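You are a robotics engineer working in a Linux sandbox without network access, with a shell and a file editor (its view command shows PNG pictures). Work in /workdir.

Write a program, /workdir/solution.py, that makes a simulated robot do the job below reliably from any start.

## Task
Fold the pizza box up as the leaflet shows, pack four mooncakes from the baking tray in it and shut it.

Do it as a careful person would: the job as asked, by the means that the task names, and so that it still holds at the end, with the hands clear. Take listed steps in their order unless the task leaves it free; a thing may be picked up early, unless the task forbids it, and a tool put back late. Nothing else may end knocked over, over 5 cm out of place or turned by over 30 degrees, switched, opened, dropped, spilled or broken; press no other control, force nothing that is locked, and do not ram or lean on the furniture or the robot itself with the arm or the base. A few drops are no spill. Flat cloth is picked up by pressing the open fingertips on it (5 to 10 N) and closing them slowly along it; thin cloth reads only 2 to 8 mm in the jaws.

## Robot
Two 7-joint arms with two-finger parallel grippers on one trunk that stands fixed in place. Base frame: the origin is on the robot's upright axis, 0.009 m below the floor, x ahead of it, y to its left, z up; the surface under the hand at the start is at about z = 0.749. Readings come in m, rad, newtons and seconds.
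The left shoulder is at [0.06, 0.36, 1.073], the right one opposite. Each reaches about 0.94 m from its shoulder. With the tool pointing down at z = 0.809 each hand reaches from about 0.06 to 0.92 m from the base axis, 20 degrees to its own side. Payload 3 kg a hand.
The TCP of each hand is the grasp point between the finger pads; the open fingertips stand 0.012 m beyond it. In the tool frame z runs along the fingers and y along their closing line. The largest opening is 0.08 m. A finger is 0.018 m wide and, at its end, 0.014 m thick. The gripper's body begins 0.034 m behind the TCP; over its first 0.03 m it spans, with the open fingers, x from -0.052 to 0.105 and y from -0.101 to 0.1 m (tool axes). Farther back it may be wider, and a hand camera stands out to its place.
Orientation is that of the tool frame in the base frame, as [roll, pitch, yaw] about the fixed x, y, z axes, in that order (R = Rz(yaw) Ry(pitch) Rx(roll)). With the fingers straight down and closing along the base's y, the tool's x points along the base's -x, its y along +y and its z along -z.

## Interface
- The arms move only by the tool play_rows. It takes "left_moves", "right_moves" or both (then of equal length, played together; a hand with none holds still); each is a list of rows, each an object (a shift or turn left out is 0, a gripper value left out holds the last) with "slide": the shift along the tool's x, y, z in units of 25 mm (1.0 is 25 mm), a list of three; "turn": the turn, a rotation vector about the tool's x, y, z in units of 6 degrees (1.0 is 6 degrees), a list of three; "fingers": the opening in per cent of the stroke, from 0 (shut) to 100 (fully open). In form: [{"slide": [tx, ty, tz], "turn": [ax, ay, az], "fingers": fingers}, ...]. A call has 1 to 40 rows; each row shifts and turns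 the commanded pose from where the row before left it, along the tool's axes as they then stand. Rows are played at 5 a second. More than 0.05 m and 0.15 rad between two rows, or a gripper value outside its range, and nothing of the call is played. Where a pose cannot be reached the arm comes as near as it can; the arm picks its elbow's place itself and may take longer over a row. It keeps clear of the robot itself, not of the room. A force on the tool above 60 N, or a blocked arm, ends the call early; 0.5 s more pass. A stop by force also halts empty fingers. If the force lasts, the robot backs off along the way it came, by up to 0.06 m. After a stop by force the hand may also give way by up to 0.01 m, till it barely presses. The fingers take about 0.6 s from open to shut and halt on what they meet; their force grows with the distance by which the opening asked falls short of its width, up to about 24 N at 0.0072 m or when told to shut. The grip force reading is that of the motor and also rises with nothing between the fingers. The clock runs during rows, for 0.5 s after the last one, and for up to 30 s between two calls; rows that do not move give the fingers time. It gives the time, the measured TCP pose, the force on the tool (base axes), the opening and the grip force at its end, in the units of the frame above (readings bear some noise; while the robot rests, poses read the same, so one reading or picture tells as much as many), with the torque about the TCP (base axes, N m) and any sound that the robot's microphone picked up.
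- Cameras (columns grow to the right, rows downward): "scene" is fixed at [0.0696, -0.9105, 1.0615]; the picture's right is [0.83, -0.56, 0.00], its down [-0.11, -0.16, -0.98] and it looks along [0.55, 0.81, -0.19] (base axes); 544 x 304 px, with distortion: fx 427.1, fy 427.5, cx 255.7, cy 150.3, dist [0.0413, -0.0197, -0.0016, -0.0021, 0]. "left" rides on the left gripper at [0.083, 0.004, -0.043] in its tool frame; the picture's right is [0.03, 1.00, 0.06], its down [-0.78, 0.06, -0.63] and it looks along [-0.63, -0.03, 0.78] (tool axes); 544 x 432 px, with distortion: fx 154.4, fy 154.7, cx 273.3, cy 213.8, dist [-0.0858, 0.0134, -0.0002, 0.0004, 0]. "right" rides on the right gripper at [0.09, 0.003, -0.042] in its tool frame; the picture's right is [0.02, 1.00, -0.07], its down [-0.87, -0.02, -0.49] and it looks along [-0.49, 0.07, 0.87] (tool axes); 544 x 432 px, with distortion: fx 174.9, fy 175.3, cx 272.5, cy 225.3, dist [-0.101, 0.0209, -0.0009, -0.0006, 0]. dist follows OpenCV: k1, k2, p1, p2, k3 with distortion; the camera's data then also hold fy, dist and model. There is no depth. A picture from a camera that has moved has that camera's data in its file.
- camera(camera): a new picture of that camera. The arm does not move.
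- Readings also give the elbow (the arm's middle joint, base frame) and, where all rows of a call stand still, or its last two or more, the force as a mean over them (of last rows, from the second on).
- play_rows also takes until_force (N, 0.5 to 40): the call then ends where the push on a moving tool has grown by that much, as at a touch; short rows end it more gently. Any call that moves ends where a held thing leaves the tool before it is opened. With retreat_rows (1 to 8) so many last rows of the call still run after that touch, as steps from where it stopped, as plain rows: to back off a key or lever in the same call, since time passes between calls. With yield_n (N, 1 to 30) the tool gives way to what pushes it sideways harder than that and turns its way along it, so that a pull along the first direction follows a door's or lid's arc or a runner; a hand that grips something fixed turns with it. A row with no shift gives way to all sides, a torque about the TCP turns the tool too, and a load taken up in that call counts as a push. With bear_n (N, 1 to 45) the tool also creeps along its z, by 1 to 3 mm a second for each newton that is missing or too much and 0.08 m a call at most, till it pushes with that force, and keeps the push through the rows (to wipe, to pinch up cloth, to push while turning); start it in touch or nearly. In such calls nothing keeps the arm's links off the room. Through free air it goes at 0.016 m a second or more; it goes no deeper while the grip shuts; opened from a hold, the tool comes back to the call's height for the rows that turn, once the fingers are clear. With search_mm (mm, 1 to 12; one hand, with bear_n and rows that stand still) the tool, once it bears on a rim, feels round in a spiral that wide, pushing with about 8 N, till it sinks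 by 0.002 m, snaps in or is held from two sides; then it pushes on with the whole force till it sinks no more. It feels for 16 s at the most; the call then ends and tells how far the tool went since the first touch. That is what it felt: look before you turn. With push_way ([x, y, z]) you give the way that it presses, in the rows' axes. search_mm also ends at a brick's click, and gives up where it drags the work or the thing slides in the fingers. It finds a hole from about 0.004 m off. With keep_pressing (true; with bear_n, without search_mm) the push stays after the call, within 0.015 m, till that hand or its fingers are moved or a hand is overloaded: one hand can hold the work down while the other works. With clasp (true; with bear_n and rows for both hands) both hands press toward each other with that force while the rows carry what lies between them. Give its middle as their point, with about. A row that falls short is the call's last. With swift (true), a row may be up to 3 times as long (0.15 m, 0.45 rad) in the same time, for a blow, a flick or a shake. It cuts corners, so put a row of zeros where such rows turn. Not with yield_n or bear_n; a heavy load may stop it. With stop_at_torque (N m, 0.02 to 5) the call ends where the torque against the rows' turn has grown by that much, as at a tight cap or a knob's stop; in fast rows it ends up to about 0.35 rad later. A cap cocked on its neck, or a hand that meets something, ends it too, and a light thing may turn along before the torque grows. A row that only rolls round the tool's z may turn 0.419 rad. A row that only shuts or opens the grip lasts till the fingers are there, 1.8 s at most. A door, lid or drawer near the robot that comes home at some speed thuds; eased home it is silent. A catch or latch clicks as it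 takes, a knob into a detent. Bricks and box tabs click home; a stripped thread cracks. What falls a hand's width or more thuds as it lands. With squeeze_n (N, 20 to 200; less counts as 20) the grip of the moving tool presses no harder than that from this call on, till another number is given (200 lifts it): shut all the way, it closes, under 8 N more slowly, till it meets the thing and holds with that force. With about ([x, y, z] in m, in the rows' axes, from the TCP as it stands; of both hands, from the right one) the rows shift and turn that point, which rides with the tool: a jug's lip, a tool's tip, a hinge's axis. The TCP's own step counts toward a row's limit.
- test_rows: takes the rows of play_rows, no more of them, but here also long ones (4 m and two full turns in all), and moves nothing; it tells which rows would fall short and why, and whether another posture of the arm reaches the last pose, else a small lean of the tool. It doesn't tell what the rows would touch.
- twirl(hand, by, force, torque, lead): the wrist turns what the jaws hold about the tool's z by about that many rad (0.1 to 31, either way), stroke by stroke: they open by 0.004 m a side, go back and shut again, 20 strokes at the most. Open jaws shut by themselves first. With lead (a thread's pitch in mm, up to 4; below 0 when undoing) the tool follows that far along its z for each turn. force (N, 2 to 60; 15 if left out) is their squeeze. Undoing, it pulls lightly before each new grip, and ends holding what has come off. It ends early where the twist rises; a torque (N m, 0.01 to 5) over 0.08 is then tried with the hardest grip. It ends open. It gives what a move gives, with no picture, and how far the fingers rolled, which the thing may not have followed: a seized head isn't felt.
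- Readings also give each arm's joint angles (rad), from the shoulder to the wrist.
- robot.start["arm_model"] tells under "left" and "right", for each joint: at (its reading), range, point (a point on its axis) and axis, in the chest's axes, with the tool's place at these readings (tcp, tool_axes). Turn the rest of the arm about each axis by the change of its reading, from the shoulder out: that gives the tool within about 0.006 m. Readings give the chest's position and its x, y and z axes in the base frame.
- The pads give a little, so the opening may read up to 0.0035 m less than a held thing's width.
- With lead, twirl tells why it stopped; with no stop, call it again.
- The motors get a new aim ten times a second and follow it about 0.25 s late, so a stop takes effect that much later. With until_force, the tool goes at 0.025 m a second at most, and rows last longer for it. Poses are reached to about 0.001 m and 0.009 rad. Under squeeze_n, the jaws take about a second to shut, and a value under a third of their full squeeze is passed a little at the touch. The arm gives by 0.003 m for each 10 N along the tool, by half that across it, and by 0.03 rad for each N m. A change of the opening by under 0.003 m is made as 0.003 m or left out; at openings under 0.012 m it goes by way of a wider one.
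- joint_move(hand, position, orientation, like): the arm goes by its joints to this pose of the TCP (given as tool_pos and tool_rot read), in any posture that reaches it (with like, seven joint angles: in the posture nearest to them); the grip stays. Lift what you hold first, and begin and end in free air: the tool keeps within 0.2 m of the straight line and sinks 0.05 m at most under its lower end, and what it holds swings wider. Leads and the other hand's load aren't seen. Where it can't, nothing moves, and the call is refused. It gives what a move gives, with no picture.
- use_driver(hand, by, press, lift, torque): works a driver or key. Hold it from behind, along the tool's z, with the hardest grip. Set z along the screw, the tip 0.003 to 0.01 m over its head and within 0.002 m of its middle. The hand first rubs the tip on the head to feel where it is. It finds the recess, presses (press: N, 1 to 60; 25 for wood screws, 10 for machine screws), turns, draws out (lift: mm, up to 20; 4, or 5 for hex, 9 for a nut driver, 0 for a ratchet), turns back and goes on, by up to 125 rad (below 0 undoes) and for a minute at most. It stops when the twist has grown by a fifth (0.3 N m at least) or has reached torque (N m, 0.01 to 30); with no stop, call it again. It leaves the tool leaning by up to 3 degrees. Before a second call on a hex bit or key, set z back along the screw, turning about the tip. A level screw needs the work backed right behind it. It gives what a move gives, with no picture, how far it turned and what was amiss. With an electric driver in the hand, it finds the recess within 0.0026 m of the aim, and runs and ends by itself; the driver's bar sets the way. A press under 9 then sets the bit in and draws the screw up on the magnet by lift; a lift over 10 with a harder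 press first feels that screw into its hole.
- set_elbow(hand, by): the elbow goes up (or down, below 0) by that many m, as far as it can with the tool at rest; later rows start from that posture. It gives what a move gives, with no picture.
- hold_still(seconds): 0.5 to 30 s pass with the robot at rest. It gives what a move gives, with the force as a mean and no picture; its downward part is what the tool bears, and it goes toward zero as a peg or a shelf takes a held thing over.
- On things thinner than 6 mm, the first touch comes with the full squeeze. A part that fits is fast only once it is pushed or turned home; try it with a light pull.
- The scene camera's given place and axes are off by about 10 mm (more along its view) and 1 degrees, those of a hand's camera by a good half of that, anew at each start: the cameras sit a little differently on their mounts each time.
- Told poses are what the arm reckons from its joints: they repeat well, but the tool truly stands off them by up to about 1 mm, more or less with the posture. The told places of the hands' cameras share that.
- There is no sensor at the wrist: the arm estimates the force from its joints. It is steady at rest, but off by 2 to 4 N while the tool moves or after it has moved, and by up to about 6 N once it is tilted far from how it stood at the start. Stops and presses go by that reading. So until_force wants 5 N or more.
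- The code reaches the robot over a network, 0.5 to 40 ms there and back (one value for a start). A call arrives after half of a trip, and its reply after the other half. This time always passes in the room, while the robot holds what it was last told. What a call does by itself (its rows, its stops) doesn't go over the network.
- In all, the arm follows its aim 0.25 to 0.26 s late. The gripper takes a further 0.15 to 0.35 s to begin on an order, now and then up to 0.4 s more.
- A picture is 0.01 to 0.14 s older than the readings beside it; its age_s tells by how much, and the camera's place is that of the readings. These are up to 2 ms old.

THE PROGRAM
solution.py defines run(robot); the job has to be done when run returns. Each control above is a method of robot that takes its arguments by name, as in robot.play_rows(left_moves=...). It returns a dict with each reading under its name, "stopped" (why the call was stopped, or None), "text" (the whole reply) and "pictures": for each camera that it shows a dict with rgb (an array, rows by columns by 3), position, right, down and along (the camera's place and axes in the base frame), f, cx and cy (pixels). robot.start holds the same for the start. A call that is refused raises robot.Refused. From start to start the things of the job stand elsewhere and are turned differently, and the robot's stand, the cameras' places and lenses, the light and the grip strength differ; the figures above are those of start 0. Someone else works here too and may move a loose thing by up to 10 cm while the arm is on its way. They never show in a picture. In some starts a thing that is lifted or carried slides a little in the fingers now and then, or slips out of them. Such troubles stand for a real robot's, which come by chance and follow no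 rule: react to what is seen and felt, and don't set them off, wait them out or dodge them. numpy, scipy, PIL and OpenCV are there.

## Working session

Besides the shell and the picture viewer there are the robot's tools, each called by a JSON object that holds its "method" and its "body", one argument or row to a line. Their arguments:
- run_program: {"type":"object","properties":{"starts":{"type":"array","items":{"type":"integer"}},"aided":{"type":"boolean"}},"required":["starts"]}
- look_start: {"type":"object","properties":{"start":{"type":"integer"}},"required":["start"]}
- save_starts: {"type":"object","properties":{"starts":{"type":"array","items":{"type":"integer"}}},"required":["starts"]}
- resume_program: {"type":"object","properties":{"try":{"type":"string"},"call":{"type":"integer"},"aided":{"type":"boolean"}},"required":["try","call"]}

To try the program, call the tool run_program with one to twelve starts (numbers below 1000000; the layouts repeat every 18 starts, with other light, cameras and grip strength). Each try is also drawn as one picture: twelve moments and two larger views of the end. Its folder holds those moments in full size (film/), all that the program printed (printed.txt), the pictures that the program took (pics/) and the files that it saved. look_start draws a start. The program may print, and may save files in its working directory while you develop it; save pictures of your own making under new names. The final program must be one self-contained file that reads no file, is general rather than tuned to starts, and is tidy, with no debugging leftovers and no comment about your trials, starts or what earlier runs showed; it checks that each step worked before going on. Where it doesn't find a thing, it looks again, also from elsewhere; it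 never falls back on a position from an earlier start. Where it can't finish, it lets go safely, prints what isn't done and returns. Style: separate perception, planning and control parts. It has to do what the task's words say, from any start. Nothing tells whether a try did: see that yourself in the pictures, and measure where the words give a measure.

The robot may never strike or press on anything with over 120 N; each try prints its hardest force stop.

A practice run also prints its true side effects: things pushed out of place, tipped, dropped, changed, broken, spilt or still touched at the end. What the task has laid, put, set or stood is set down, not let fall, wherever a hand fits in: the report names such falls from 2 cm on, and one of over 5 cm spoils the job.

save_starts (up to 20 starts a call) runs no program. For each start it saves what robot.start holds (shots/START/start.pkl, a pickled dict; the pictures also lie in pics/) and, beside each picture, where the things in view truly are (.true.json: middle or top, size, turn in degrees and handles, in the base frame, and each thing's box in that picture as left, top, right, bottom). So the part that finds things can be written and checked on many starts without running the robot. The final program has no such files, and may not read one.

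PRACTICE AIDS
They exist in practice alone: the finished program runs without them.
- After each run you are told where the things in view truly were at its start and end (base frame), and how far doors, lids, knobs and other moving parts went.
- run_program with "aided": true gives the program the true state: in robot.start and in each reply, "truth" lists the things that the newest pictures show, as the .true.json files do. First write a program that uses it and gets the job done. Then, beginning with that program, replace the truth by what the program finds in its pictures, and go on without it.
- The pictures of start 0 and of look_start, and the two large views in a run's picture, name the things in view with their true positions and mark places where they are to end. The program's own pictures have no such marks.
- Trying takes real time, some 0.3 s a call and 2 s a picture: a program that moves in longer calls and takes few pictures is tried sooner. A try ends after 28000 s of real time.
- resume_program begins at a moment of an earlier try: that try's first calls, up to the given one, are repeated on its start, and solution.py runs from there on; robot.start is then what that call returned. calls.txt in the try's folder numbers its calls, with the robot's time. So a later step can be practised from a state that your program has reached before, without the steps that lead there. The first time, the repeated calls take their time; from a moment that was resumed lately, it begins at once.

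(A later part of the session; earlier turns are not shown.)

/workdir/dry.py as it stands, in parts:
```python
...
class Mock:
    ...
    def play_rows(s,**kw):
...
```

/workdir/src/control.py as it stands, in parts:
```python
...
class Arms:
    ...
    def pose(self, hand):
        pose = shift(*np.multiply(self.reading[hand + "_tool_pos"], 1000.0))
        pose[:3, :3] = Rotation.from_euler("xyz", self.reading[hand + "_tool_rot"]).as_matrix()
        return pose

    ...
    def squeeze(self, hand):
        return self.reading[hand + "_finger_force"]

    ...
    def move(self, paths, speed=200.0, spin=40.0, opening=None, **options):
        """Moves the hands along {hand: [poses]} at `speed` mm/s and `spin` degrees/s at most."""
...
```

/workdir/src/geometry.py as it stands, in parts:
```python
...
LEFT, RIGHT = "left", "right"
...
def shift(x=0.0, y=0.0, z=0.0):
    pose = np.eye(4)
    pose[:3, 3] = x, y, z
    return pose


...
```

```bash
cd /workdir && for s in 25 30; do echo S$s; ./lg 068_start$s 6 7 230 | sed 's/[LR]BE-\?[0-9]* \?//g; s/\(BW\|LID\|LW\|RW\|FL\)-\?[0-9]* \?//g' | cut -c1-150; done
```

```text
S25
== 6 lock the inner wall 126 [ 556.  -169.1 -108.2]
127 l -214,10,81 e 0.2,-0.2,0.6 F 2,-1,0 w44.2/0.1 #1,-1,1 LS89 RS76 LFE86 RFE76 FW42 WT6 IW9
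128 LOOK 0.82 #1,-0,1 FW=42(42)±1 WT=7(6)±3 IW=8(9)±3 RS=75(76)±1
129 l -204,10,39 e 0.2,0.2,-0.5 F 1,-0,2 w44.2/0.1 #0,1,1 LS89 RS76 LFE86 RFE76 FW42 WT6 IW9
130 l -117,10,73 e -0.4,0.4,-0.4 F -1,-0,0 w43.9/0.0 #1,-0,2 LS89 RS75 LFE89 RFE87 FW82 WT8 IW10
131 l -76,10,63 e -0.8,0.4,1.4 F -5,-0,3 w43.7/0.1 #2,-0,1 LS89 RS82 LFE91 RFE101 FW91 WT54 IW24
132 l -74,11,27 e 1.2,0.7,4.0 F -1,1,7 w44.2/0.1 #2,-0,1 LS90 RS90 LFE90 RFE92 FW90 WT98 IW34
133 l -74,10,24 e 0.0,0.0,0.0 F 0,-0,2 w27 #0,1,1 LS90 RS90 LFE90 RFE90 FW90 WT97 IW47 stopped in row 1 (left hand): the held thing left the tool; the
134 l -79,11,16 e 3.0,1.0,2.4 F 5,1,5 w27 #-2,-0,1 y-1 LS90 RS90 LFE90 RFE90 FW90 WT97 IW59
135 l -80,11,16 e 1.4,1.1,2.9 F -0,-0,4 w17 #-2,-0,1 y-1 LS90 RS89 LFE90 RFE90 FW90 WT78 IW88
136 l -83,11,16 e -0.5,0.9,1.4 F -1,-3,4 w9 #1,-0,1 LS89 RS89 LFE90 RFE90 FW90 WT82 IW98 heard: click, click
137 l -82,11,16 e -0.4,1.1,1.4 F -1,-3,7 w9 #1,-0,1 LS89 RS89 LFE90 RFE90 FW90 WT82 IW98
138 l -82,10,14 e -0.3,0.5,-0.5 F -1,-1,0 w15 #1,-0,1 LS89 RS89 LFE90 RFE90 FW90 WT82 IW97
139 l -81,12,5 e 1.3,1.4,7.0 F -0,-3,13 w15 #1,-0,1 LS89 RS89 LFE90 RFE90 FW90 WT83 IW96
140 l -83,12,5 e -0.7,1.9,7.0 F -5,-3,15 w9 #0,1,1 LS89 RS89 LFE90 RFE90 FW90 WT87 IW94
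141 l -83,12,5 e -1.0,1.7,7.0 F -1,0,0 w15 #-0,-1,1 LS89 RS89 LFE90 RFE90 FW89 WT86 IW93
142 l -81,12,5 e 0.7,2.2,10.5 F -4,-5,20 w15 #1,-0,1 LS89 RS89 LFE90 RFE90 FW91 WT89 IW90
143 l -83,13,5 e -0.5,2.6,10.4 F -7,-7,21 w9 #1,-0,1 LS89 RS89 LFE90 RFE90 FW90 WT92 IW89
144 l -83,12,5 e -0.8,2.4,10.5 F -0,1,1 w15 #-0,-1,1 LS89 RS89 LFE90 RFE90 FW89 WT91 IW89
145 l -81,13,5 e 0.7,2.9,14.4 F -5,-10,28 w15 #1,-0,1 LS89 RS89 LFE90 RFE90 FW91 WT91 IW88
146 l -83,13,5 e -0.7,3.0,14.4 F -7,-9,26 w9 #1,-0,2 LS90 RS89 LFE90 RFE90 FW90 WT92 IW89
147 wait #0,1,2 LS90 RS89 LFE90 RFE90 FW90 WT92 IW89
148 l -82,14,5 e -0.1,3.6,14.4 F 2,-1,2 w16 #-0,-1,1 LS90 RS89 LFE90 RFE90 FW89 WT91 IW88
149 l -83,10,13 e 0.1,0.3,-0.4 F -1,0,-0 w16 #1,-0,1 LS89 RS89 LFE90 RFE90 FW89 WT91 IW88
150 l -83,10,13 e 0.1,0.1,-0.5 F -2,-0,-0 w9 #1,-0,1 LS89 RS89 LFE90 RFE90 FW90 WT91 IW89
151 l -83,10,13 e 0.2,0.4,1.4 F -2,-1,2 w9 #1,-0,1 LS89 RS89 LFE90 RFE90 FW90 WT91 IW89
152 r 52,81,17 e -0.2,0.0,2.9 F 2,1,-1 w30 #0,1,1 
153 r 62,81,72 e -0.1,-0.3,3.0 F 2,-0,-2 w30 #0,1,1 
== 7 fold the back ears in 153 [ 555.6 -169.6 -108.1]
S30
== 6 lock the inner wall 125 [ 514.1 -283.7 -102.5]
126 l -215,10,80 e -0.4,0.1,0.0 F -2,-0,2 w43.6/0.0 #0,-0,1 LS89 RS75 LFE86 RFE78 FW43 WT5 IW8
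127 LOOK 0.85 #1,-0,1 FW=44(43)±1 WT=4(5)±4 IW=8(8)±3 RS=74(75)±1
128 l -204,10,39 e -0.4,0.2,0.2 F -1,1,2 w43.6/0.0 #1,-0,1 LS89 RS75 LFE86 RFE78 FW43 WT5 IW8
129 l -117,10,73 e -1.0,0.2,-0.6 F -2,-0,0 w43.5/0.1 #1,-0,1 LS89 RS74 LFE89 RFE87 FW83 WT7 IW9
130 l -75,11,63 e -0.4,0.9,1.6 F -5,-0,4 w42.9/0.1 #1,-1,1 y1 LS89 RS81 LFE91 RFE104 FW91 WT57 IW21
131 l -74,10,26 e 1.2,0.3,2.7 F -1,2,5 w43.7/0.1 #1,-1,1 y1 LS89 RS87 LFE90 RFE93 FW90 WT67 IW69
132 l -74,10,25 e 1.0,-0.0,2.5 F -1,2,5 w29 #1,-0,1 LS89 RS87 LFE90 RFE90 FW88 WT69 IW77
134 l -80,10,15 e 1.5,0.5,1.8 F 1,-1,4 w28 #0,-2,1 LS89 RS88 LFE90 RFE89 FW88 WT77 IW85
135 l -83,11,14 e -0.6,1.0,0.1 F -1,-0,1 w10 #-0,-1,1 LS89 RS88 LFE90 RFE90 FW90 WT69 IW110
136 l -82,11,14 e 0.0,0.7,0.5 F 1,1,1 w17 #-0,-1,1 LS89 RS88 LFE90 RFE90 FW89 WT68 IW103
137 l -81,11,7 e 1.2,1.2,8.6 F -2,-5,17 w16 #-0,-1,1 LS89 RS88 LFE90 RFE90 FW89 WT72 IW101
138 l -81,12,7 e 0.8,1.4,8.5 F -1,-1,17 w14 #-0,-1,1 LS89 RS88 LFE90 RFE90 FW89 WT71 IW102
139 l -81,11,7 e 1.2,1.2,8.9 F 2,1,2 w16 #-0,-1,1 LS89 RS88 LFE90 RFE90 FW89 WT68 IW104
140 l -81,12,7 e 1.3,1.4,12.5 F -3,-4,21 w16 #-0,-1,1 LS89 RS88 LFE90 RFE90 FW89 WT72 IW100
141 l -81,12,7 e 1.1,1.5,12.4 F -4,-6,22 w15 #-0,-1,1 LS89 RS88 LFE90 RFE90 FW89 WT73 IW100
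142 l -81,11,7 e 1.1,1.3,12.9 F 2,0,3 w15 #-0,-1,1 LS89 RS88 LFE90 RFE90 FW89 WT68 IW104
143 l -81,12,7 e 1.3,1.7,16.3 F -5,-8,30 w16 #-0,-1,1 LS89 RS88 LFE90 RFE90 FW89 WT73 IW99
144 l -81,12,7 e 1.1,1.9,16.3 F -6,-10,29 w15 #-0,-1,1 LS89 RS88 LFE90 RFE90 FW89 WT73 IW99
145 wait #-0,-1,1 LS90 RS88 LFE90 RFE90 FW89 WT72 IW101
146 l -81,12,8 e 1.5,2.2,17.1 F 2,1,1 w17 #-0,-1,1 LS89 RS88 LFE90 RFE90 FW89 WT68 IW103
147 l -83,11,14 e 0.1,0.7,0.2 F 2,1,2 w17 #0,-2,1 LS89 RS88 LFE90 RFE90 FW89 WT68 IW106
148 l -83,11,13 e -0.3,0.7,-0.1 F 2,1,2 w9 #0,-2,2 LS89 RS88 LFE90 RFE90 FW90 WT69 IW111
FAILED the tabs did not click home
```

```bash
cd /workdir && for r in runs/0[56][0-9]*; do [ -f $r/log.txt ] || continue; l=$(sed -n '/== 6 /,/== 7 /p' $r/log.txt | grep ' l -[78][0-9],' | python3 -c "
import sys,re
o=[]
for l in sys.stdin:
    m=re.search(r' l -\d+,\d+,(-?\d+) .* w(\d+)',l)
    if m and int(m[2])<27: o.append('z%s/w%s'%(m[1],m[2])+'*'*l.count('click'))
print(' '.join(o))"); [ -n "$l" ] && echo ${r#runs/} $l; done
```

```text
057_start9 z13/w19 z13/w17 z13/w9** z12/w9 z12/w9
060_start14 z13/w9 z13/w9 z13/w9 z13/w9 z13/w9
060_start2 z13/w9** z13/w9 z13/w9 z13/w9 z13/w9
060_start6 z14/w19 z15/w18 z15/w9 z15/w9 z15/w9
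061_start6 z13/w19 z12/w9** z12/w9 z12/w9
064_start0 z12/w10 z11/w9 z11/w9 z12/w10** z12/w10 z11/w10
064_start1 z11/w9 z11/w9 z11/w9 z11/w9** z11/w9 z11/w9
064_start14 z11/w9 z11/w9 z11/w9 z11/w9 z11/w9 z11/w9 z11/w9 z11/w9 z11/w9
064_start3 z12/w9 z13/w9 z13/w9 z12/w9** z12/w9 z12/w9
064_start4 z12/w9 z12/w9 z12/w9 z12/w9 z12/w9 z12/w9** z12/w9 z12/w9
064_start5 z12/w9 z12/w9 z12/w9 z12/w9** z12/w9 z12/w9
065_start14 z31/w14 z29/w13 z29/w14 z11/w15 z10/w15 z8/w15 z7/w9 z6/w16 z12/w16 z12/w9 z12/w14 z7/w14 z6/w14 z6/w14 z6/w9** z6/w16 z13/w16 z12/w9 z12/w9
067_start14 z14/w9 z12/w15 z6/w15 z6/w9 z6/w15 z5/w15** z5/w9 z5/w15 z4/w15 z4/w9 z4/w16 z12/w16 z12/w9 z12/w9
068_start25 z16/w17 z16/w9** z16/w9 z14/w15 z5/w15 z5/w9 z5/w15 z5/w15 z5/w9 z5/w15 z5/w15 z5/w9 z5/w16 z13/w16 z13/w9 z13/w9
068_start28 z16/w20 z17/w9 z17/w9 z17/w16 z7/w15 z7/w13 z7/w15 z7/w15 z7/w12 z7/w15 z7/w15 z7/w11 z7/w16 z13/w16** z13/w9 z13/w9
068_start29 z16/w9 z16/w15 z5/w15** z5/w9 z5/w15 z4/w15 z4/w9 z4/w15 z4/w15 z4/w9 z4/w16 z12/w16 z12/w9 z11/w9
068_start30 z14/w10 z14/w17 z7/w16 z7/w14 z7/w16 z7/w16 z7/w15 z7/w15 z7/w16 z7/w15 z8/w17 z14/w17 z13/w9
068_start33 z17/w18 z16/w9** z16/w9 z16/w15 z5/w15 z5/w9 z5/w15 z4/w15 z4/w9 z4/w15 z4/w15 z4/w9 z4/w16 z12/w16 z12/w9 z12/w9
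068_start34 z16/w19 z16/w10** z16/w10 z16/w15 z6/w16 z5/w9 z5/w15 z5/w15 z5/w9 z5/w15 z5/w15 z5/w9 z5/w16 z13/w16 z13/w10 z13/w10
068_start35 z14/w22 z18/w19 z18/w19 z18/w15 z18/w15 z17/w9 z17/w9 z17/w16 z6/w16 z6/w14 z6/w15 z6/w15 z6/w13 z6/w15 z6/w15 z6/w10 z6/w16 z12/w16** z12/w9 z12/w9
```

```bash
cd /workdir && cat tmp/exp2.py tmp/sh.py; tail -25 runs/083*/solution.py | head -60
```

```text
import sys
src='\n\n'.join(open(f'/workdir/src/{p}.py').read() for p in ['geometry','model','perception','planning','steps','control','job'])
open('/workdir/solution.py','w').write(src+'''
def run(robot):
    job=Job(robot); arms=job.arms; f=open('out.txt','w'); t=[0]; k=[1]
    arms.reach(RIGHT,PARKED[RIGHT])
    tray=[x for x in robot.start['truth'] if x['name'] in('baking tray','mooncake')]
    c=np.mean([x['centre'] for x in tray],axis=0)*1000
    arms.reach(LEFT,tool(c+(0,0,200),180),80)
    T=[x for x in robot.camera(camera='left')['truth'] if x['name']=='mooncake']
    D=T[0]['size'][0]*1000
    cakes=Cakes([[x['centre'][0]*1000,x['centre'][1]*1000,x['foot_top_z'][0]*1000] for x in T],D/2)
    def note(r,tag):
        arms.reading=r; d=r['time']-t[0]; t[0]=r['time']; w,F=1000*r['left_gripper_width'],r['left_finger_force']
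        f.write('%s%.1f/%.1f%s '%(tag,w,F,'!' if r['stopped'] else '')+('(%.1fs) '%d if tag else '')); return w,F
    def A(w):
        k[0]*=-1; return note(robot.play_rows(left_moves=[{'slide':[0,0,0.004*k[0]],'fingers':w/0.8}]),'A%.1f:'%w)
    def B(w): return note(robot.play_rows(left_moves=[{'fingers':w/0.8},{},{}]),'B%.1f:'%w)
    def S(w): return note(robot.play_rows(left_moves=[{'fingers':w/0.8},{},{}],squeeze_n=20),'S%.1f:'%w)
    def H(s=0.5): return note(robot.hold_still(seconds=s),'')
    def N(): f.write('\\n'); f.flush()
    for j,foot in enumerate(cakes.feet):
        pose=choose_grip(job.kinematics[LEFT],Scene([],shift(5000),shift(5000)),cakes,[foot])
        arms.reach(LEFT,shift(z=40)@pose,D+9); arms.move({LEFT:[pose]},60.)
        f.write('== cake %d D%.0f\\n'%(j,D))
'''+''.join('        '+l+'\n' for l in sys.stdin.read().split('\n'))+'''
        arms.aim[LEFT]=arms.pose(LEFT); arms.grip(LEFT,D+9); arms.move({LEFT:[shift(z=40)@pose]},60.)
''')
import re,sys,glob
for d in sorted(glob.glob('/workdir/runs/%s*'%sys.argv[1])):
    print(d[14:],end='')
    for l in open(d+'/out.txt'):
        if l[0]=='=': print('\n',l.strip()[3:],end=' '); continue
        m=re.match(r'([ABS])([\d.]+):([\d.]+)/([\d.]+)(!?) \(([\d.]+)s\) ([\d.]+)/([\d.]+)',l)
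        print('%s:%s/%s%s'%(m[2],m[7],m[8],m[5])+('[%s/%s]'%(m[3],m[4]) if abs(float(m[3])-float(m[7]))>0.7 else ''),end=' ')
    print()tail: option used in invalid context -- 2
```

```bash
cd /workdir && python3 tmp/exp2.py <<'E'
if j>2: break
def Q(w):
    r=robot.play_rows(left_moves=[{'fingers':w/0.8},{},{}]); arms.reading=r; return 1000*r['left_gripper_width']
f.write('contact %.1f open %.1f\n'%(Q(D-2-0.8),Q(D+9)))
arms.aim[LEFT]=arms.pose(LEFT); arms.move({LEFT:[shift(z=40)@pose]},60.)
for reset in (None,80,0):
    f.write('%s: '%reset)
    for x in (0.05,0.15,0.25,0.35,0.45,0.55,0.65,0.75,0.85,0.95):
        if reset is not None: a=Q(reset)
        b=Q(56); f.write('%.1f '%Q(42+x))
    f.write(' b%.1f %s\n'%(b,reset is not None and a))
f.flush()
E
```

```text
(no output)
```

{"method": "run_program", "body": {
  "starts": [33,4],
  "aided": true
}}

```text
start 33: the program ran to its end; ended at 414 s after 270 calls; force stops 0; side effects: mooncake broken; picture: runs/084_start33/film.png
truly, at the start (base frame, m): pizza box middle [0.459, -0.28, 0.74], turned 167.0 degrees; mooncake middle [0.383, 0.006, 0.754], turned 45.0 degrees; pizza box inside top [0.458, -0.281, 0.742], turned 167.0 degrees; mooncake middle [0.483, 0.022, 0.754], turned -43.0 degrees; mooncake middle [0.364, 0.099, 0.754], turned 12.0 degrees; mooncake middle [0.438, 0.097, 0.754], turned 51.0 degrees; baking tray middle [0.426, 0.062, 0.745], turned 100.0 degrees; pizza box left side middle [0.562, -0.304, 0.74], turned to 0.0 degrees (shut 90.0, open 0.0); pizza box back wall middle [0.433, -0.387, 0.74], turned to -0.0 degrees (shut 90.0, open 0.0); pizza box front wall middle [0.484, -0.172, 0.74], turned to -0.0 degrees (shut 90.0, open 0.0); pizza box right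 side middle [0.356, -0.255, 0.74], turned to 0.0 degrees (shut 90.0, open 0.0); pizza box left back ear middle [0.536, -0.411, 0.74], turned to 0.0 degrees (shut 90.0, open 0.0); pizza box wall top middle [0.49, -0.145, 0.74], turned to -0.0 degrees (shut 90.0, open 0.0); pizza box left front ear middle [0.587, -0.194, 0.74], turned to -0.0 degrees (shut 90.0, open 0.0); pizza box right back ear middle [0.331, -0.363, 0.74], turned to 0.0 degrees (shut 90.0, open 0.0); pizza box right front ear middle [0.382, -0.146, 0.74], turned to -0.0 degrees (shut 90.0, open 0.0)
truly, at the end (base frame, m): pizza box middle [0.459, -0.28, 0.74], turned 167.0 degrees; mooncake middle [0.384, 0.006, 0.754], turned 45.0 degrees; pizza box inside top [0.458, -0.281, 0.742], turned 167.0 degrees; mooncake middle [0.483, 0.022, 0.754], turned -42.0 degrees; mooncake middle [0.364, 0.099, 0.754], turned 12.0 degrees; mooncake middle [0.438, 0.097, 0.754], turned 51.0 degrees; baking tray middle [0.426, 0.062, 0.745], turned 100.0 degrees; pizza box inner wall middle [0.496, -0.119, 0.74], turned to 0.0 degrees (shut 90.0, open 0.0); pizza box wall top middle [0.49, -0.145, 0.74], turned to -0.0 degrees (shut 90.0, open 0.0); pizza box right front ear middle [0.382, -0.146, 0.74], turned to -0.0 degrees (shut 90.0, open 0.0); pizza box front wall middle [0.484, -0.172, 0.74], turned to -0.0 degrees (shut 90.0, open 0.0); pizza box left lid wing middle [0.502, -0.515, 0.74], turned to 0.0 degrees (shut 90.0, open 0.0); pizza box lid middle [0.409, -0.49, 0.74], turned to 0.0 degrees (shut 90.0, open 0.0); pizza box lid flap middle [0.386, -0.588, 0.74], turned to 0.0 degrees (shut 90.0, open 0.0); pizza box left front ear middle [0.587, -0.194, 0.74], turned to -0.0 degrees (shut 90.0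, open 0.0); pizza box left back ear middle [0.536, -0.411, 0.74], turned to 0.0 degrees (shut 90.0, open 0.0)
truly, parts that move: pizza box left side turns from 90 (shut) to 0 (open) degrees: 0 at the start, 0 to 0 on the way, 0 at the end; pizza box back wall turns from 90 (shut) to 0 (open) degrees: -0 at the start, -0 to -0 on the way, -0 at the end; pizza box front wall turns from 90 (shut) to 0 (open) degrees: -0 at the start, -0 to -0 on the way, -0 at the end; pizza box right side turns from 90 (shut) to 0 (open) degrees: 0 at the start, 0 to 0 on the way, 0 at the end; pizza box left back ear turns from 90 (shut) to 0 (open) degrees: 0 at the start, 0 to 0 on the way, 0 at the end; pizza box wall top turns from 90 (shut) to 0 (open) degrees: -0 at the start, -0 to -0 on the way, -0 at the end; pizza box left front ear turns from 90 (shut) to 0 (open) degrees: -0 at the start, -0 to -0 on the way, -0 at the end; pizza box right back ear turns from 90 (shut) to 0 (open) degrees: 0 at the start, 0 to 0 on the way, 0 at the end

start 4: the program ran to its end; ended at 408 s after 271 calls; force stops 0; side effects: mooncake broken; picture: runs/084_start4/film.png
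truly, at the start (base frame, m): pizza box middle [0.556, -0.194, 0.734], turned 116.0 degrees; mooncake middle [0.559, 0.111, 0.748], turned -72.0 degrees; pizza box inside top [0.555, -0.195, 0.736], turned 116.0 degrees; mooncake middle [0.64, 0.153, 0.748], turned -3.0 degrees; mooncake middle [0.58, 0.169, 0.748], turned -127.0 degrees; mooncake middle [0.645, 0.086, 0.748], turned -27.0 degrees; baking tray middle [0.611, 0.132, 0.739], turned -15.0 degrees; pizza box front wall middle [0.656, -0.146, 0.734], turned to -0.0 degrees (shut 90.0, open 0.0); box leaflet middle [0.837, -0.278, 0.866], turned -100.0 degrees; pizza box wall top middle [0.681, -0.135, 0.734], turned to 0.0 degrees (shut 90.0, open 0.0); pizza box left front ear middle [0.703, -0.241, 0.734], turned to -0.0 degrees (shut 90.0, open 0.0); pizza box left side middle [0.602, -0.29, 0.734], turned to -0.0 degrees (shut 90.0, open 0.0); pizza box inner wall middle [0.705, -0.123, 0.734], turned to 0.0 degrees (shut 90.0, open 0.0); pizza box right front ear middle [0.612, -0.05, 0.734], turned to 0.0 degrees (shut 90.0, open 0.0); pizza box right side middle [0.51, -0.099, 0.734], turned to 0.0 degrees (shut 90.0, open 0.0); pizza box back wall middle [0.456, -0.242, 0.734], turned to 0.0 degrees (shut 90.0, open 0.0)
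truly, at the end (base frame, m): pizza box middle [0.556, -0.194, 0.734], turned 116.0 degrees; mooncake middle [0.591, 0.101, 0.744], turned -73.0 degrees; pizza box inside top [0.555, -0.195, 0.736], turned 116.0 degrees; mooncake middle [0.642, 0.151, 0.748], turned -3.0 degrees; mooncake middle [0.579, 0.169, 0.748], turned -127.0 degrees; mooncake middle [0.646, 0.083, 0.748], turned -27.0 degrees; baking tray middle [0.612, 0.129, 0.739], turned -15.0 degrees; pizza box right front ear middle [0.612, -0.05, 0.734], turned to 0.0 degrees (shut 90.0, open 0.0); pizza box inner wall middle [0.705, -0.123, 0.734], turned to 0.0 degrees (shut 90.0, open 0.0); pizza box wall top middle [0.681, -0.135, 0.734], turned to 0.0 degrees (shut 90.0, open 0.0); pizza box right side middle [0.51, -0.099, 0.734], turned to 0.0 degrees (shut 90.0, open 0.0); pizza box front wall middle [0.656, -0.146, 0.734], turned to -0.0 degrees (shut 90.0, open 0.0); pizza box right back ear middle [0.411, -0.147, 0.734], turned to 0.0 degrees (shut 90.0, open 0.0); pizza box left front ear middle [0.703, -0.241, 0.734], turned to -0.0 degrees (shut 90.0, open 0.0); pizza box left lid wing middle [0.399, -0.375, 0.734], turned to 0.0 degrees (shut 90.0, open 0.0); pizza box left side middle [0.602, -0.29, 0.734], turned to -0.0 degrees (shut 90.0, open 0.0)
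truly, parts that move: pizza box front wall turns from 90 (shut) to 0 (open) degrees: -0 at the start, -0 to -0 on the way, -0 at the end; pizza box wall top turns from 90 (shut) to 0 (open) degrees: 0 at the start, 0 to 0 on the way, 0 at the end; pizza box left front ear turns from 90 (shut) to 0 (open) degrees: -0 at the start, -0 to -0 on the way, -0 at the end; pizza box left side turns from 90 (shut) to 0 (open) degrees: -0 at the start, -0 to -0 on the way, -0 at the end; pizza box inner wall turns from 90 (shut) to 0 (open) degrees: 0 at the start, 0 to 0 on the way, 0 at the end; pizza box right front ear turns from 90 (shut) to 0 (open) degrees: 0 at the start, 0 to 0 on the way, 0 at the end; pizza box right side turns from 90 (shut) to 0 (open) degrees: 0 at the start, 0 to 0 on the way, 0 at the end; pizza box back wall turns from 90 (shut) to 0 (open) degrees: 0 at the start, 0 to 0 on the way, 0 at the end
```

```bash
cd /workdir && cat runs/084*/out.txt
```

```text
== cake 0 D45
contact 41.6 open 53.8
None: 41.6 41.6 41.6 42.6 42.6 42.6 42.6 42.6 42.6 42.6  b55.7 False
80: 41.6 41.6 41.6 42.6 42.6 42.6 42.6 42.6 42.6 42.6  b55.7 79.69999999999999
0: 42.6 42.6 42.2 42.6 42.6 42.6 42.2 42.2 42.9 42.9  b56.0 0.0
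== cake 1 D45
contact 35.8 open 53.8
None: 41.6 41.6 42.6 42.6 42.6 42.6 42.6 42.6 42.6 42.6  b55.7 False
80: 41.6 41.6 42.6 42.6 42.6 42.6 42.6 42.6 42.6 42.6  b55.7 79.69999999999999
0: 42.2 42.2 42.6 41.9 42.2 42.2 42.2 43.2 42.9 42.9  b56.0 0.0
== cake 2 D45
contact 42.6 open 53.8
None: 41.9 41.9 41.9 42.9 42.9 42.9 42.9 42.9 42.9 42.9  b55.7 False
80: 41.9 41.9 41.9 42.9 42.9 42.9 42.9 42.9 42.9 42.9  b55.7 79.69999999999999
0: 42.2 42.2 42.2 41.9 42.2 42.9 42.6 42.6 43.2 43.2  b56.3 0.0
== cake 3 D45
== cake 0 D46
contact 43.0 open 54.9
None: 42.0 42.0 42.0 42.0 43.0 43.0 43.0 43.0 43.0 43.0  b56.0 False
80: 42.0 42.0 42.0 42.0 43.0 43.0 43.0 43.0 43.0 43.0  b56.0 80.10000000000001
0: 42.0 42.0 42.0 42.0 42.3 42.3 42.3 43.0 43.0 43.0  b56.3 0.0
== cake 1 D46
contact 43.4 open 55.6
None: 42.3 42.3 42.3 42.3 42.3 42.3 42.3 42.3 42.3 42.3  b56.3 False
80: 42.0 42.0 42.0 42.0 42.0 43.0 43.0 43.0 43.0 43.0  b56.0 80.10000000000001
0: 41.6 42.3 41.6 42.3 42.3 42.7 43.0 42.7 43.0 42.3  b55.6 0.0
== cake 2 D46
contact 42.3 open 55.3
None: 42.3 42.3 42.3 42.3 42.3 42.3 42.3 42.3 43.4 43.4  b56.3 False
80: 42.0 42.0 42.0 42.0 42.0 43.0 43.0 43.0 43.0 43.0  b56.0 80.10000000000001
0: 42.3 42.3 42.3 42.3 42.7 42.3 42.3 43.0 42.7 43.0  b56.0 0.0
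== cake 3 D46
```

```bash
cd /workdir && grep -v 'play_rows' runs/084_start4/calls.txt | cut -c1-200; head -12 runs/084_start4/calls.txt | cut -c1-160; cat runs/084_start4/printed.txt | head
```

```text
2 7.2 s joint_move
4 10.8 s joint_move
5 10.8 s camera
7 14.2 s joint_move
182 275.4 s joint_move
270 406.8 s joint_move
1 2.9 s play_rows
2 7.2 s joint_move
3 8.9 s play_rows
4 10.8 s joint_move
5 10.8 s camera
6 13.1 s play_rows
7 14.2 s joint_move
8 15.5 s play_rows
9 17.0 s play_rows
10 19.3 s play_rows
11 20.4 s play_rows
12 21.5 s play_rows
```

View /workdir/runs/084_start4/film.png

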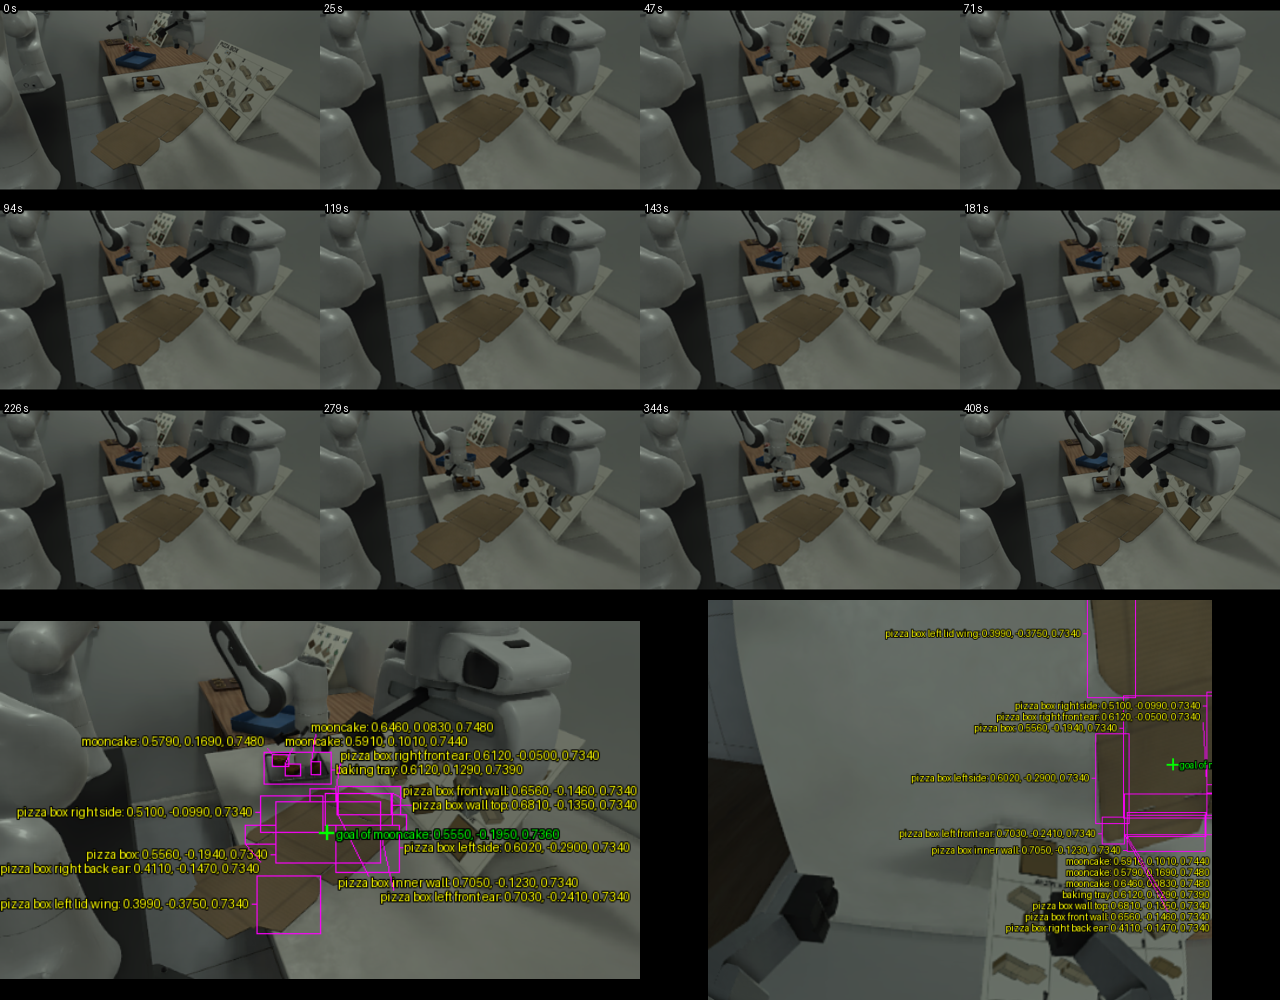

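```bash
cd /workdir && python3 tmp/exp2.py <<'E'
def Q(w):
    r=robot.play_rows(left_moves=[{'fingers':w/0.8},{},{}]); arms.reading=r; return 1000*r['left_gripper_width']
rng=np.random.default_rng(j)
for trial in range(36):
    q=Q(D+9)
    for step,unc in ((4.5,0.12),(-4.5,0.06)):
        ask=q+step; r=Q(ask)
        q=ask-0.5+unc if r<ask else ask+0.5-unc
    target=q-round(q-(D-rng.uniform(1.5,3.5))); w=Q(target+0.37); F=arms.squeeze(LEFT); st=arms.reading['stopped']
    f.write('%.1f:%+.1f/%.1f%s '%(D-target,w-target,F,'!' if st else '')); f.flush()
    if w<target-2.5: break
f.write('\n')
E
```

```text
(no output)
```

{"method": "run_program", "body": {
  "starts": [33],
  "aided": true
}}

```text
start 33: the program ran to its end; ended at 743 s after 511 calls; force stops 0; side effects: mooncake broken; mooncake broken; picture: runs/085_start33/film.png
truly, at the start (base frame, m): pizza box middle [0.459, -0.28, 0.74], turned 167.0 degrees; mooncake middle [0.383, 0.006, 0.754], turned 45.0 degrees; pizza box inside top [0.458, -0.281, 0.742], turned 167.0 degrees; mooncake middle [0.483, 0.022, 0.754], turned -43.0 degrees; mooncake middle [0.364, 0.099, 0.754], turned 12.0 degrees; mooncake middle [0.438, 0.097, 0.754], turned 51.0 degrees; baking tray middle [0.426, 0.062, 0.745], turned 100.0 degrees; pizza box left side middle [0.562, -0.304, 0.74], turned to 0.0 degrees (shut 90.0, open 0.0); pizza box back wall middle [0.433, -0.387, 0.74], turned to -0.0 degrees (shut 90.0, open 0.0); pizza box front wall middle [0.484, -0.172, 0.74], turned to -0.0 degrees (shut 90.0, open 0.0); pizza box right side middle [0.356, -0.255, 0.74], turned to 0.0 degrees (shut 90.0, open 0.0); pizza box left back ear middle [0.536, -0.411, 0.74], turned to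 0.0 degrees (shut 90.0, open 0.0); pizza box wall top middle [0.49, -0.145, 0.74], turned to -0.0 degrees (shut 90.0, open 0.0); pizza box left front ear middle [0.587, -0.194, 0.74], turned to -0.0 degrees (shut 90.0, open 0.0); pizza box right back ear middle [0.331, -0.363, 0.74], turned to 0.0 degrees (shut 90.0, open 0.0); pizza box right front ear middle [0.382, -0.146, 0.74], turned to -0.0 degrees (shut 90.0, open 0.0)
truly, at the end (base frame, m): pizza box middle [0.459, -0.28, 0.74], turned 167.0 degrees; mooncake middle [0.4, 0.001, 0.75], turned 40.0 degrees; pizza box inside top [0.458, -0.281, 0.742], turned 167.0 degrees; mooncake middle [0.486, 0.022, 0.754], turned -44.0 degrees; mooncake middle [0.367, 0.098, 0.754], turned 9.0 degrees; mooncake middle [0.44, 0.097, 0.754], turned 50.0 degrees; baking tray middle [0.428, 0.06, 0.745], turned 100.0 degrees; pizza box inner wall middle [0.496, -0.119, 0.74], turned to 0.0 degrees (shut 90.0, open 0.0); pizza box wall top middle [0.49, -0.145, 0.74], turned to -0.0 degrees (shut 90.0, open 0.0); pizza box right front ear middle [0.382, -0.146, 0.74], turned to -0.0 degrees (shut 90.0, open 0.0); pizza box front wall middle [0.484, -0.172, 0.74], turned to -0.0 degrees (shut 90.0, open 0.0); pizza box left lid wing middle [0.502, -0.515, 0.74], turned to 0.0 degrees (shut 90.0, open 0.0); pizza box lid middle [0.409, -0.49, 0.74], turned to 0.0 degrees (shut 90.0, open 0.0); pizza box lid flap middle [0.386, -0.588, 0.74], turned to 0.0 degrees (shut 90.0, open 0.0); pizza box left front ear middle [0.587, -0.194, 0.74], turned to -0.0 degrees (shut 90.0, open 0.0); pizza box left back ear middle [0.536, -0.411, 0.74], turned to 0.0 degrees (shut 90.0, open 0.0)
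truly, parts that move: pizza box left side turns from 90 (shut) to 0 (open) degrees: 0 at the start, 0 to 0 on the way, 0 at the end; pizza box back wall turns from 90 (shut) to 0 (open) degrees: -0 at the start, -0 to -0 on the way, -0 at the end; pizza box front wall turns from 90 (shut) to 0 (open) degrees: -0 at the start, -0 to -0 on the way, -0 at the end; pizza box right side turns from 90 (shut) to 0 (open) degrees: 0 at the start, 0 to 0 on the way, 0 at the end; pizza box left back ear turns from 90 (shut) to 0 (open) degrees: 0 at the start, 0 to 0 on the way, 0 at the end; pizza box wall top turns from 90 (shut) to 0 (open) degrees: -0 at the start, -0 to -0 on the way, -0 at the end; pizza box left front ear turns from 90 (shut) to 0 (open) degrees: -0 at the start, -0 to -0 on the way, -0 at the end; pizza box right back ear turns from 90 (shut) to 0 (open) degrees: 0 at the start, 0 to 0 on the way, 0 at the end
```

```bash
cd /workdir && cat runs/085*/out.txt
```

```text
== cake 0 D45
3.0:-0.1/0.2 2.1:-0.0/0.6 2.0:-0.1/0.6 2.0:-0.1/0.1 3.0:-0.1/0.0 3.1:-0.0/0.4 3.1:-0.0/0.0 3.0:-0.1/0.0 3.1:-0.0/0.0 3.1:-0.0/0.1 3.1:-0.0/0.0 1.1:+0.3/0.0 3.1:-0.0/0.0 1.1:+0.3/0.3 3.1:-0.0/0.0 2.1:-0.0/0.0 3.1:-0.0/0.1 3.1:-0.0/0.1 2.1:-0.0/0.0 2.1:-0.0/0.0 1.1:+0.3/0.0 2.1:-0.0/0.0 3.1:-0.0/0.0 3.1:-0.0/0.0 3.1:-0.0/0.0 2.1:-0.0/0.1 3.0:-0.1/0.0 3.1:+0.0/0.0 3.1:+0.0/0.0 3.1:+0.0/0.1 3.1:+0.0/0.0 2.1:+0.0/0.1 2.1:+0.0/0.0 3.1:+0.0/0.2 2.1:+0.0/0.0 2.1:+0.0/0.1 
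== cake 1 D45
2.1:+0.3/1.4! 3.7:+0.9/3.4 1.7:+0.5/0.9! 3.3:+0.9/3.0 2.4:+0.6/1.6 2.0:+0.5/0.9! 3.5:+0.7/3.2 2.5:+0.4/2.1 3.0:+0.6/2.3 1.3:+0.5/0.7 3.1:+0.7/2.4 2.3:+0.5/1.5! 1.7:+0.2/1.5! 3.4:+0.6/2.7 2.5:+0.4/1.3 2.0:+0.5/1.1! 1.5:+0.3/0.8! 2.3:+0.5/1.3! 1.7:+0.2/1.6! 2.4:+0.6/1.6 3.0:+0.9/2.1 2.3:+0.5/1.6! 2.8:+0.7/2.2 3.1:+0.7/2.2 3.4:+1.0/2.4 2.5:+0.4/1.6 3.0:+0.6/2.5 2.3:+0.5/1.4! 1.7:+0.2/0.9! 3.4:+0.6/2.8 2.5:+0.4/2.3 2.0:+0.5/1.2! 2.5:+0.4/1.6 3.0:+0.6/2.3 2.3:+0.5/1.4! 3.7:+0.9/3.3 
== cake 2 D45
1.7:+0.5/1.6! 2.3:+0.5/1.4 2.8:+0.7/2.4 2.0:+0.5/1.8! 2.5:+0.7/1.9 2.7:+0.6/2.3 2.1:+0.6/1.6 1.5:+0.3/1.1! 2.1:+0.6/1.5 2.5:+0.7/2.1 3.0:+0.9/2.6 2.1:+0.6/1.8 2.5:+0.7/2.7 3.0:-5.2/12.3! 
== cake 3 D45
1.4:+0.2/1.3! 2.0:+0.5/1.7! 3.5:+1.1/2.9 2.4:+0.6/2.3 1.7:+0.5/1.5! 2.3:+0.5/1.7 2.7:+0.9/2.5 2.0:+0.5/2.1! 3.4:+1.0/2.9 1.4:+0.6/1.2! 2.1:+0.6/1.6 2.5:+0.7/2.7 2.7:+0.6/2.7 3.0:+0.9/2.8 3.1:+1.0/2.7 3.3:+0.9/2.7 2.3:+0.5/2.0 2.7:+0.9/1.9 3.0:+0.9/2.5 2.1:+0.6/1.6 1.5:+0.3/1.3! 3.1:+1.0/2.3 2.3:+0.8/1.9 2.5:+0.7/1.6 3.0:+0.9/2.5 3.1:+1.0/2.6 2.1:+0.6/2.1 3.5:+1.1/3.5 1.5:+0.3/1.2! 3.1:+1.0/2.7 2.3:+0.8/2.0 1.5:+0.3/0.6! 3.1:+1.0/2.6 3.3:+0.9/2.8 2.3:+0.5/1.9 2.7:+0.9/1.8 
```

```bash
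cd /workdir && ./lg 068_start33 13 14 140 | sed 's/ #.*FL[0-9]* / /; s/ #.*//' | head -40; grep -n "def search_cakes" -A22 src/perception.py
```

```text
== 13 pack the cakes 245 [ 543.7 -194.5 -101.2]
246 l -82,7,11 e -0.1,-0.1,0.7 F 1,1,0 w30
247 l -82,7,121 e 0.0,-0.5,-0.1 F -0,-0,0 w30
248 l 10,0,149 e -0.1,0.0,-0.6 F -0,0,-1 w80
250 LOOK 0.96
251 CAKES 0.14 D48.0 h22.0 [0.045, 0.045, 0.022] 4 scores 0.44 0.38 0.35 0.34 err 149.1
252 l -231,-126,154 e 0.4,0.4,0.3 F 0,2,-1 w80
254 CAKES 0.40 D48.0 h22.0 [0.045, 0.045, 0.022] 4 scores 0.84 0.83 0.80 0.80 err 5.2 2.0 1.9 2.0
255 l -228,-158,110 e 0.3,0.6,0.3 F -1,0,0 w80
258 l -194,-155,96 e 0.2,0.8,0.2 F -2,-0,0 w80
260 CAKES 0.61 D43.4 h19.6 [0.045, 0.045, 0.022] 4 scores 0.84 0.83 0.80 0.80 err 1.1 0.9 0.6 1.2
261 l -168,-197,50 e 0.6,-0.2,0.1 F -0,1,-0 w54
263 CAKES 0.72 D43.4 h19.6 [0.045, 0.045, 0.022] 4 scores 0.71 0.68 0.64 0.26 err 1.2 1.4 1.2
264 l -169,-195,13 e 0.5,-0.2,-0.2 F -1,-0,1 w54
265 l -169,-195,13 e 0.4,-0.1,-0.3 F -1,-0,1 w41.3/4.5
266 l -169,-195,49 e -0.2,-0.3,-0.3 F 0,0,-1 w41.3/3.9
267 l -140,29,47 e -0.2,-0.7,-0.5 F -1,-1,-0 w41.3/4.2
269 l 30,31,70 e -0.3,0.8,-0.0 F -1,-0,-0 w41.3/4.4
270 l 30,30,13 e -0.2,-0.2,0.7 F -1,-0,1 w41.3/4.6
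271 l 30,30,13 e -0.4,-0.3,0.6 F -1,-0,1 w50.6/0.0
272 l 29,30,88 e -0.9,0.2,-0.2 F -1,0,0 w50.6/0.1
273 l 9,-0,150 e -0.7,-0.1,0.6 F -0,1,-0 w80
275 LOOK 0.97
276 CAKES 0.48 D43.4 h19.6 [0.045, 0.045, 0.022] 4 scores 0.74 0.46 0.41 0.36 err 0.5 140.4 812.9
277 l -232,-126,154 e 0.6,0.1,-0.2 F 1,1,-0 w80
279 CAKES 0.77 D43.4 h19.6 [0.045, 0.045, 0.022] 4 scores 0.83 0.80 0.80 0.59 err 1.4 1.8 1.6 1.0
280 l -204,-100,50 e 0.2,0.3,0.2 F -1,-0,1 w54
281 CAKES 0.54 D43.4 h19.6 [0.045, 0.045, 0.022] 4 scores 0.79 0.67 0.40 0.27 err 1.2 1.3
282 l -204,-99,14 e 0.1,-0.0,0.1 F -0,0,2 w54
283 l -204,-99,14 e 0.1,-0.1,0.2 F -0,1,2 w41.6/4.8
284 l -204,-100,49 e -0.2,-0.6,-0.2 F -1,-0,-0 w41.6/4.8
285 l -140,-30,48 e 0.2,0.3,0.7 F -1,-1,-1 w41.6/4.1
287 l 29,-30,69 e -0.6,0.3,-0.6 F -1,1,0 w41.6/5.0
288 l 30,-30,12 e -0.3,0.1,0.1 F -0,-0,2 w41.6/4.8
289 l 30,-30,12 e -0.4,0.1,0.1 F -0,-1,2 w50.6/0.1
290 l 30,-30,88 e -0.1,0.2,-0.2 F -2,-0,0 w50.6/0.0
291 l 10,0,150 e -0.5,0.0,0.4 F 1,-1,-1 w79
292 LOOK 0.97
293 CAKES 0.61 D43.4 h19.6 [0.045, 0.045, 0.022] 4 scores 0.72 0.72 0.47 0.43 err 0.7 1.4 798.8 100.0
294 l -232,-126,154 e -0.5,0.5,0.6 F 1,1,0 w79
159:def search_cakes(views, table, count=4, warmth=0.75):
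160-    """Rough middles of the likeliest cakes, with their scores."""
161-    golden = from_above(views, table + CAKE_TOP - 5.0, warmer_than(warmth))
162-    disc = [[(0.0, 0.0)]]
163-    score = cv2.filter2D(golden, -1, contrast(stencil(disc, 22.0), stencil(disc, 34.0)))
164-    found = []
165-    for _ in range(count):
166-        middle = PLAN[np.unravel_index(score.argmax(), score.shape)]
167-        found.append((middle[:2], score.max()))
168-        score[np.linalg.norm(PLAN - middle, axis=2) < 40.0] = -1.0
169-    return found
170-
171-
172-def search_tray(views, table, cakes):
173-    """Frame of the baking tray, by its dark rim round the cakes."""
174-    dark = from_above(views, table + 7.0, darker_than_around)
175-    dark[np.linalg.norm(PLAN[..., :2] - np.median(cakes, axis=0), axis=2) > 190.0] = 0.0
176-    core = [strip(14.0 - TRAY_HALF[0], TRAY_HALF[1] - 14.0, TRAY_HALF[0] - 14.0, TRAY_HALF[1] - 14.0)]
177-    rim, surround = (stencil(core, width) - stencil(core, 4.0) for width in (16.0, 40.0))
178-    return best_match([(dark, contrast(rim, surround))], range(0, 180, 3), table)
179-
180-
181-def silhouette(view, box):
```

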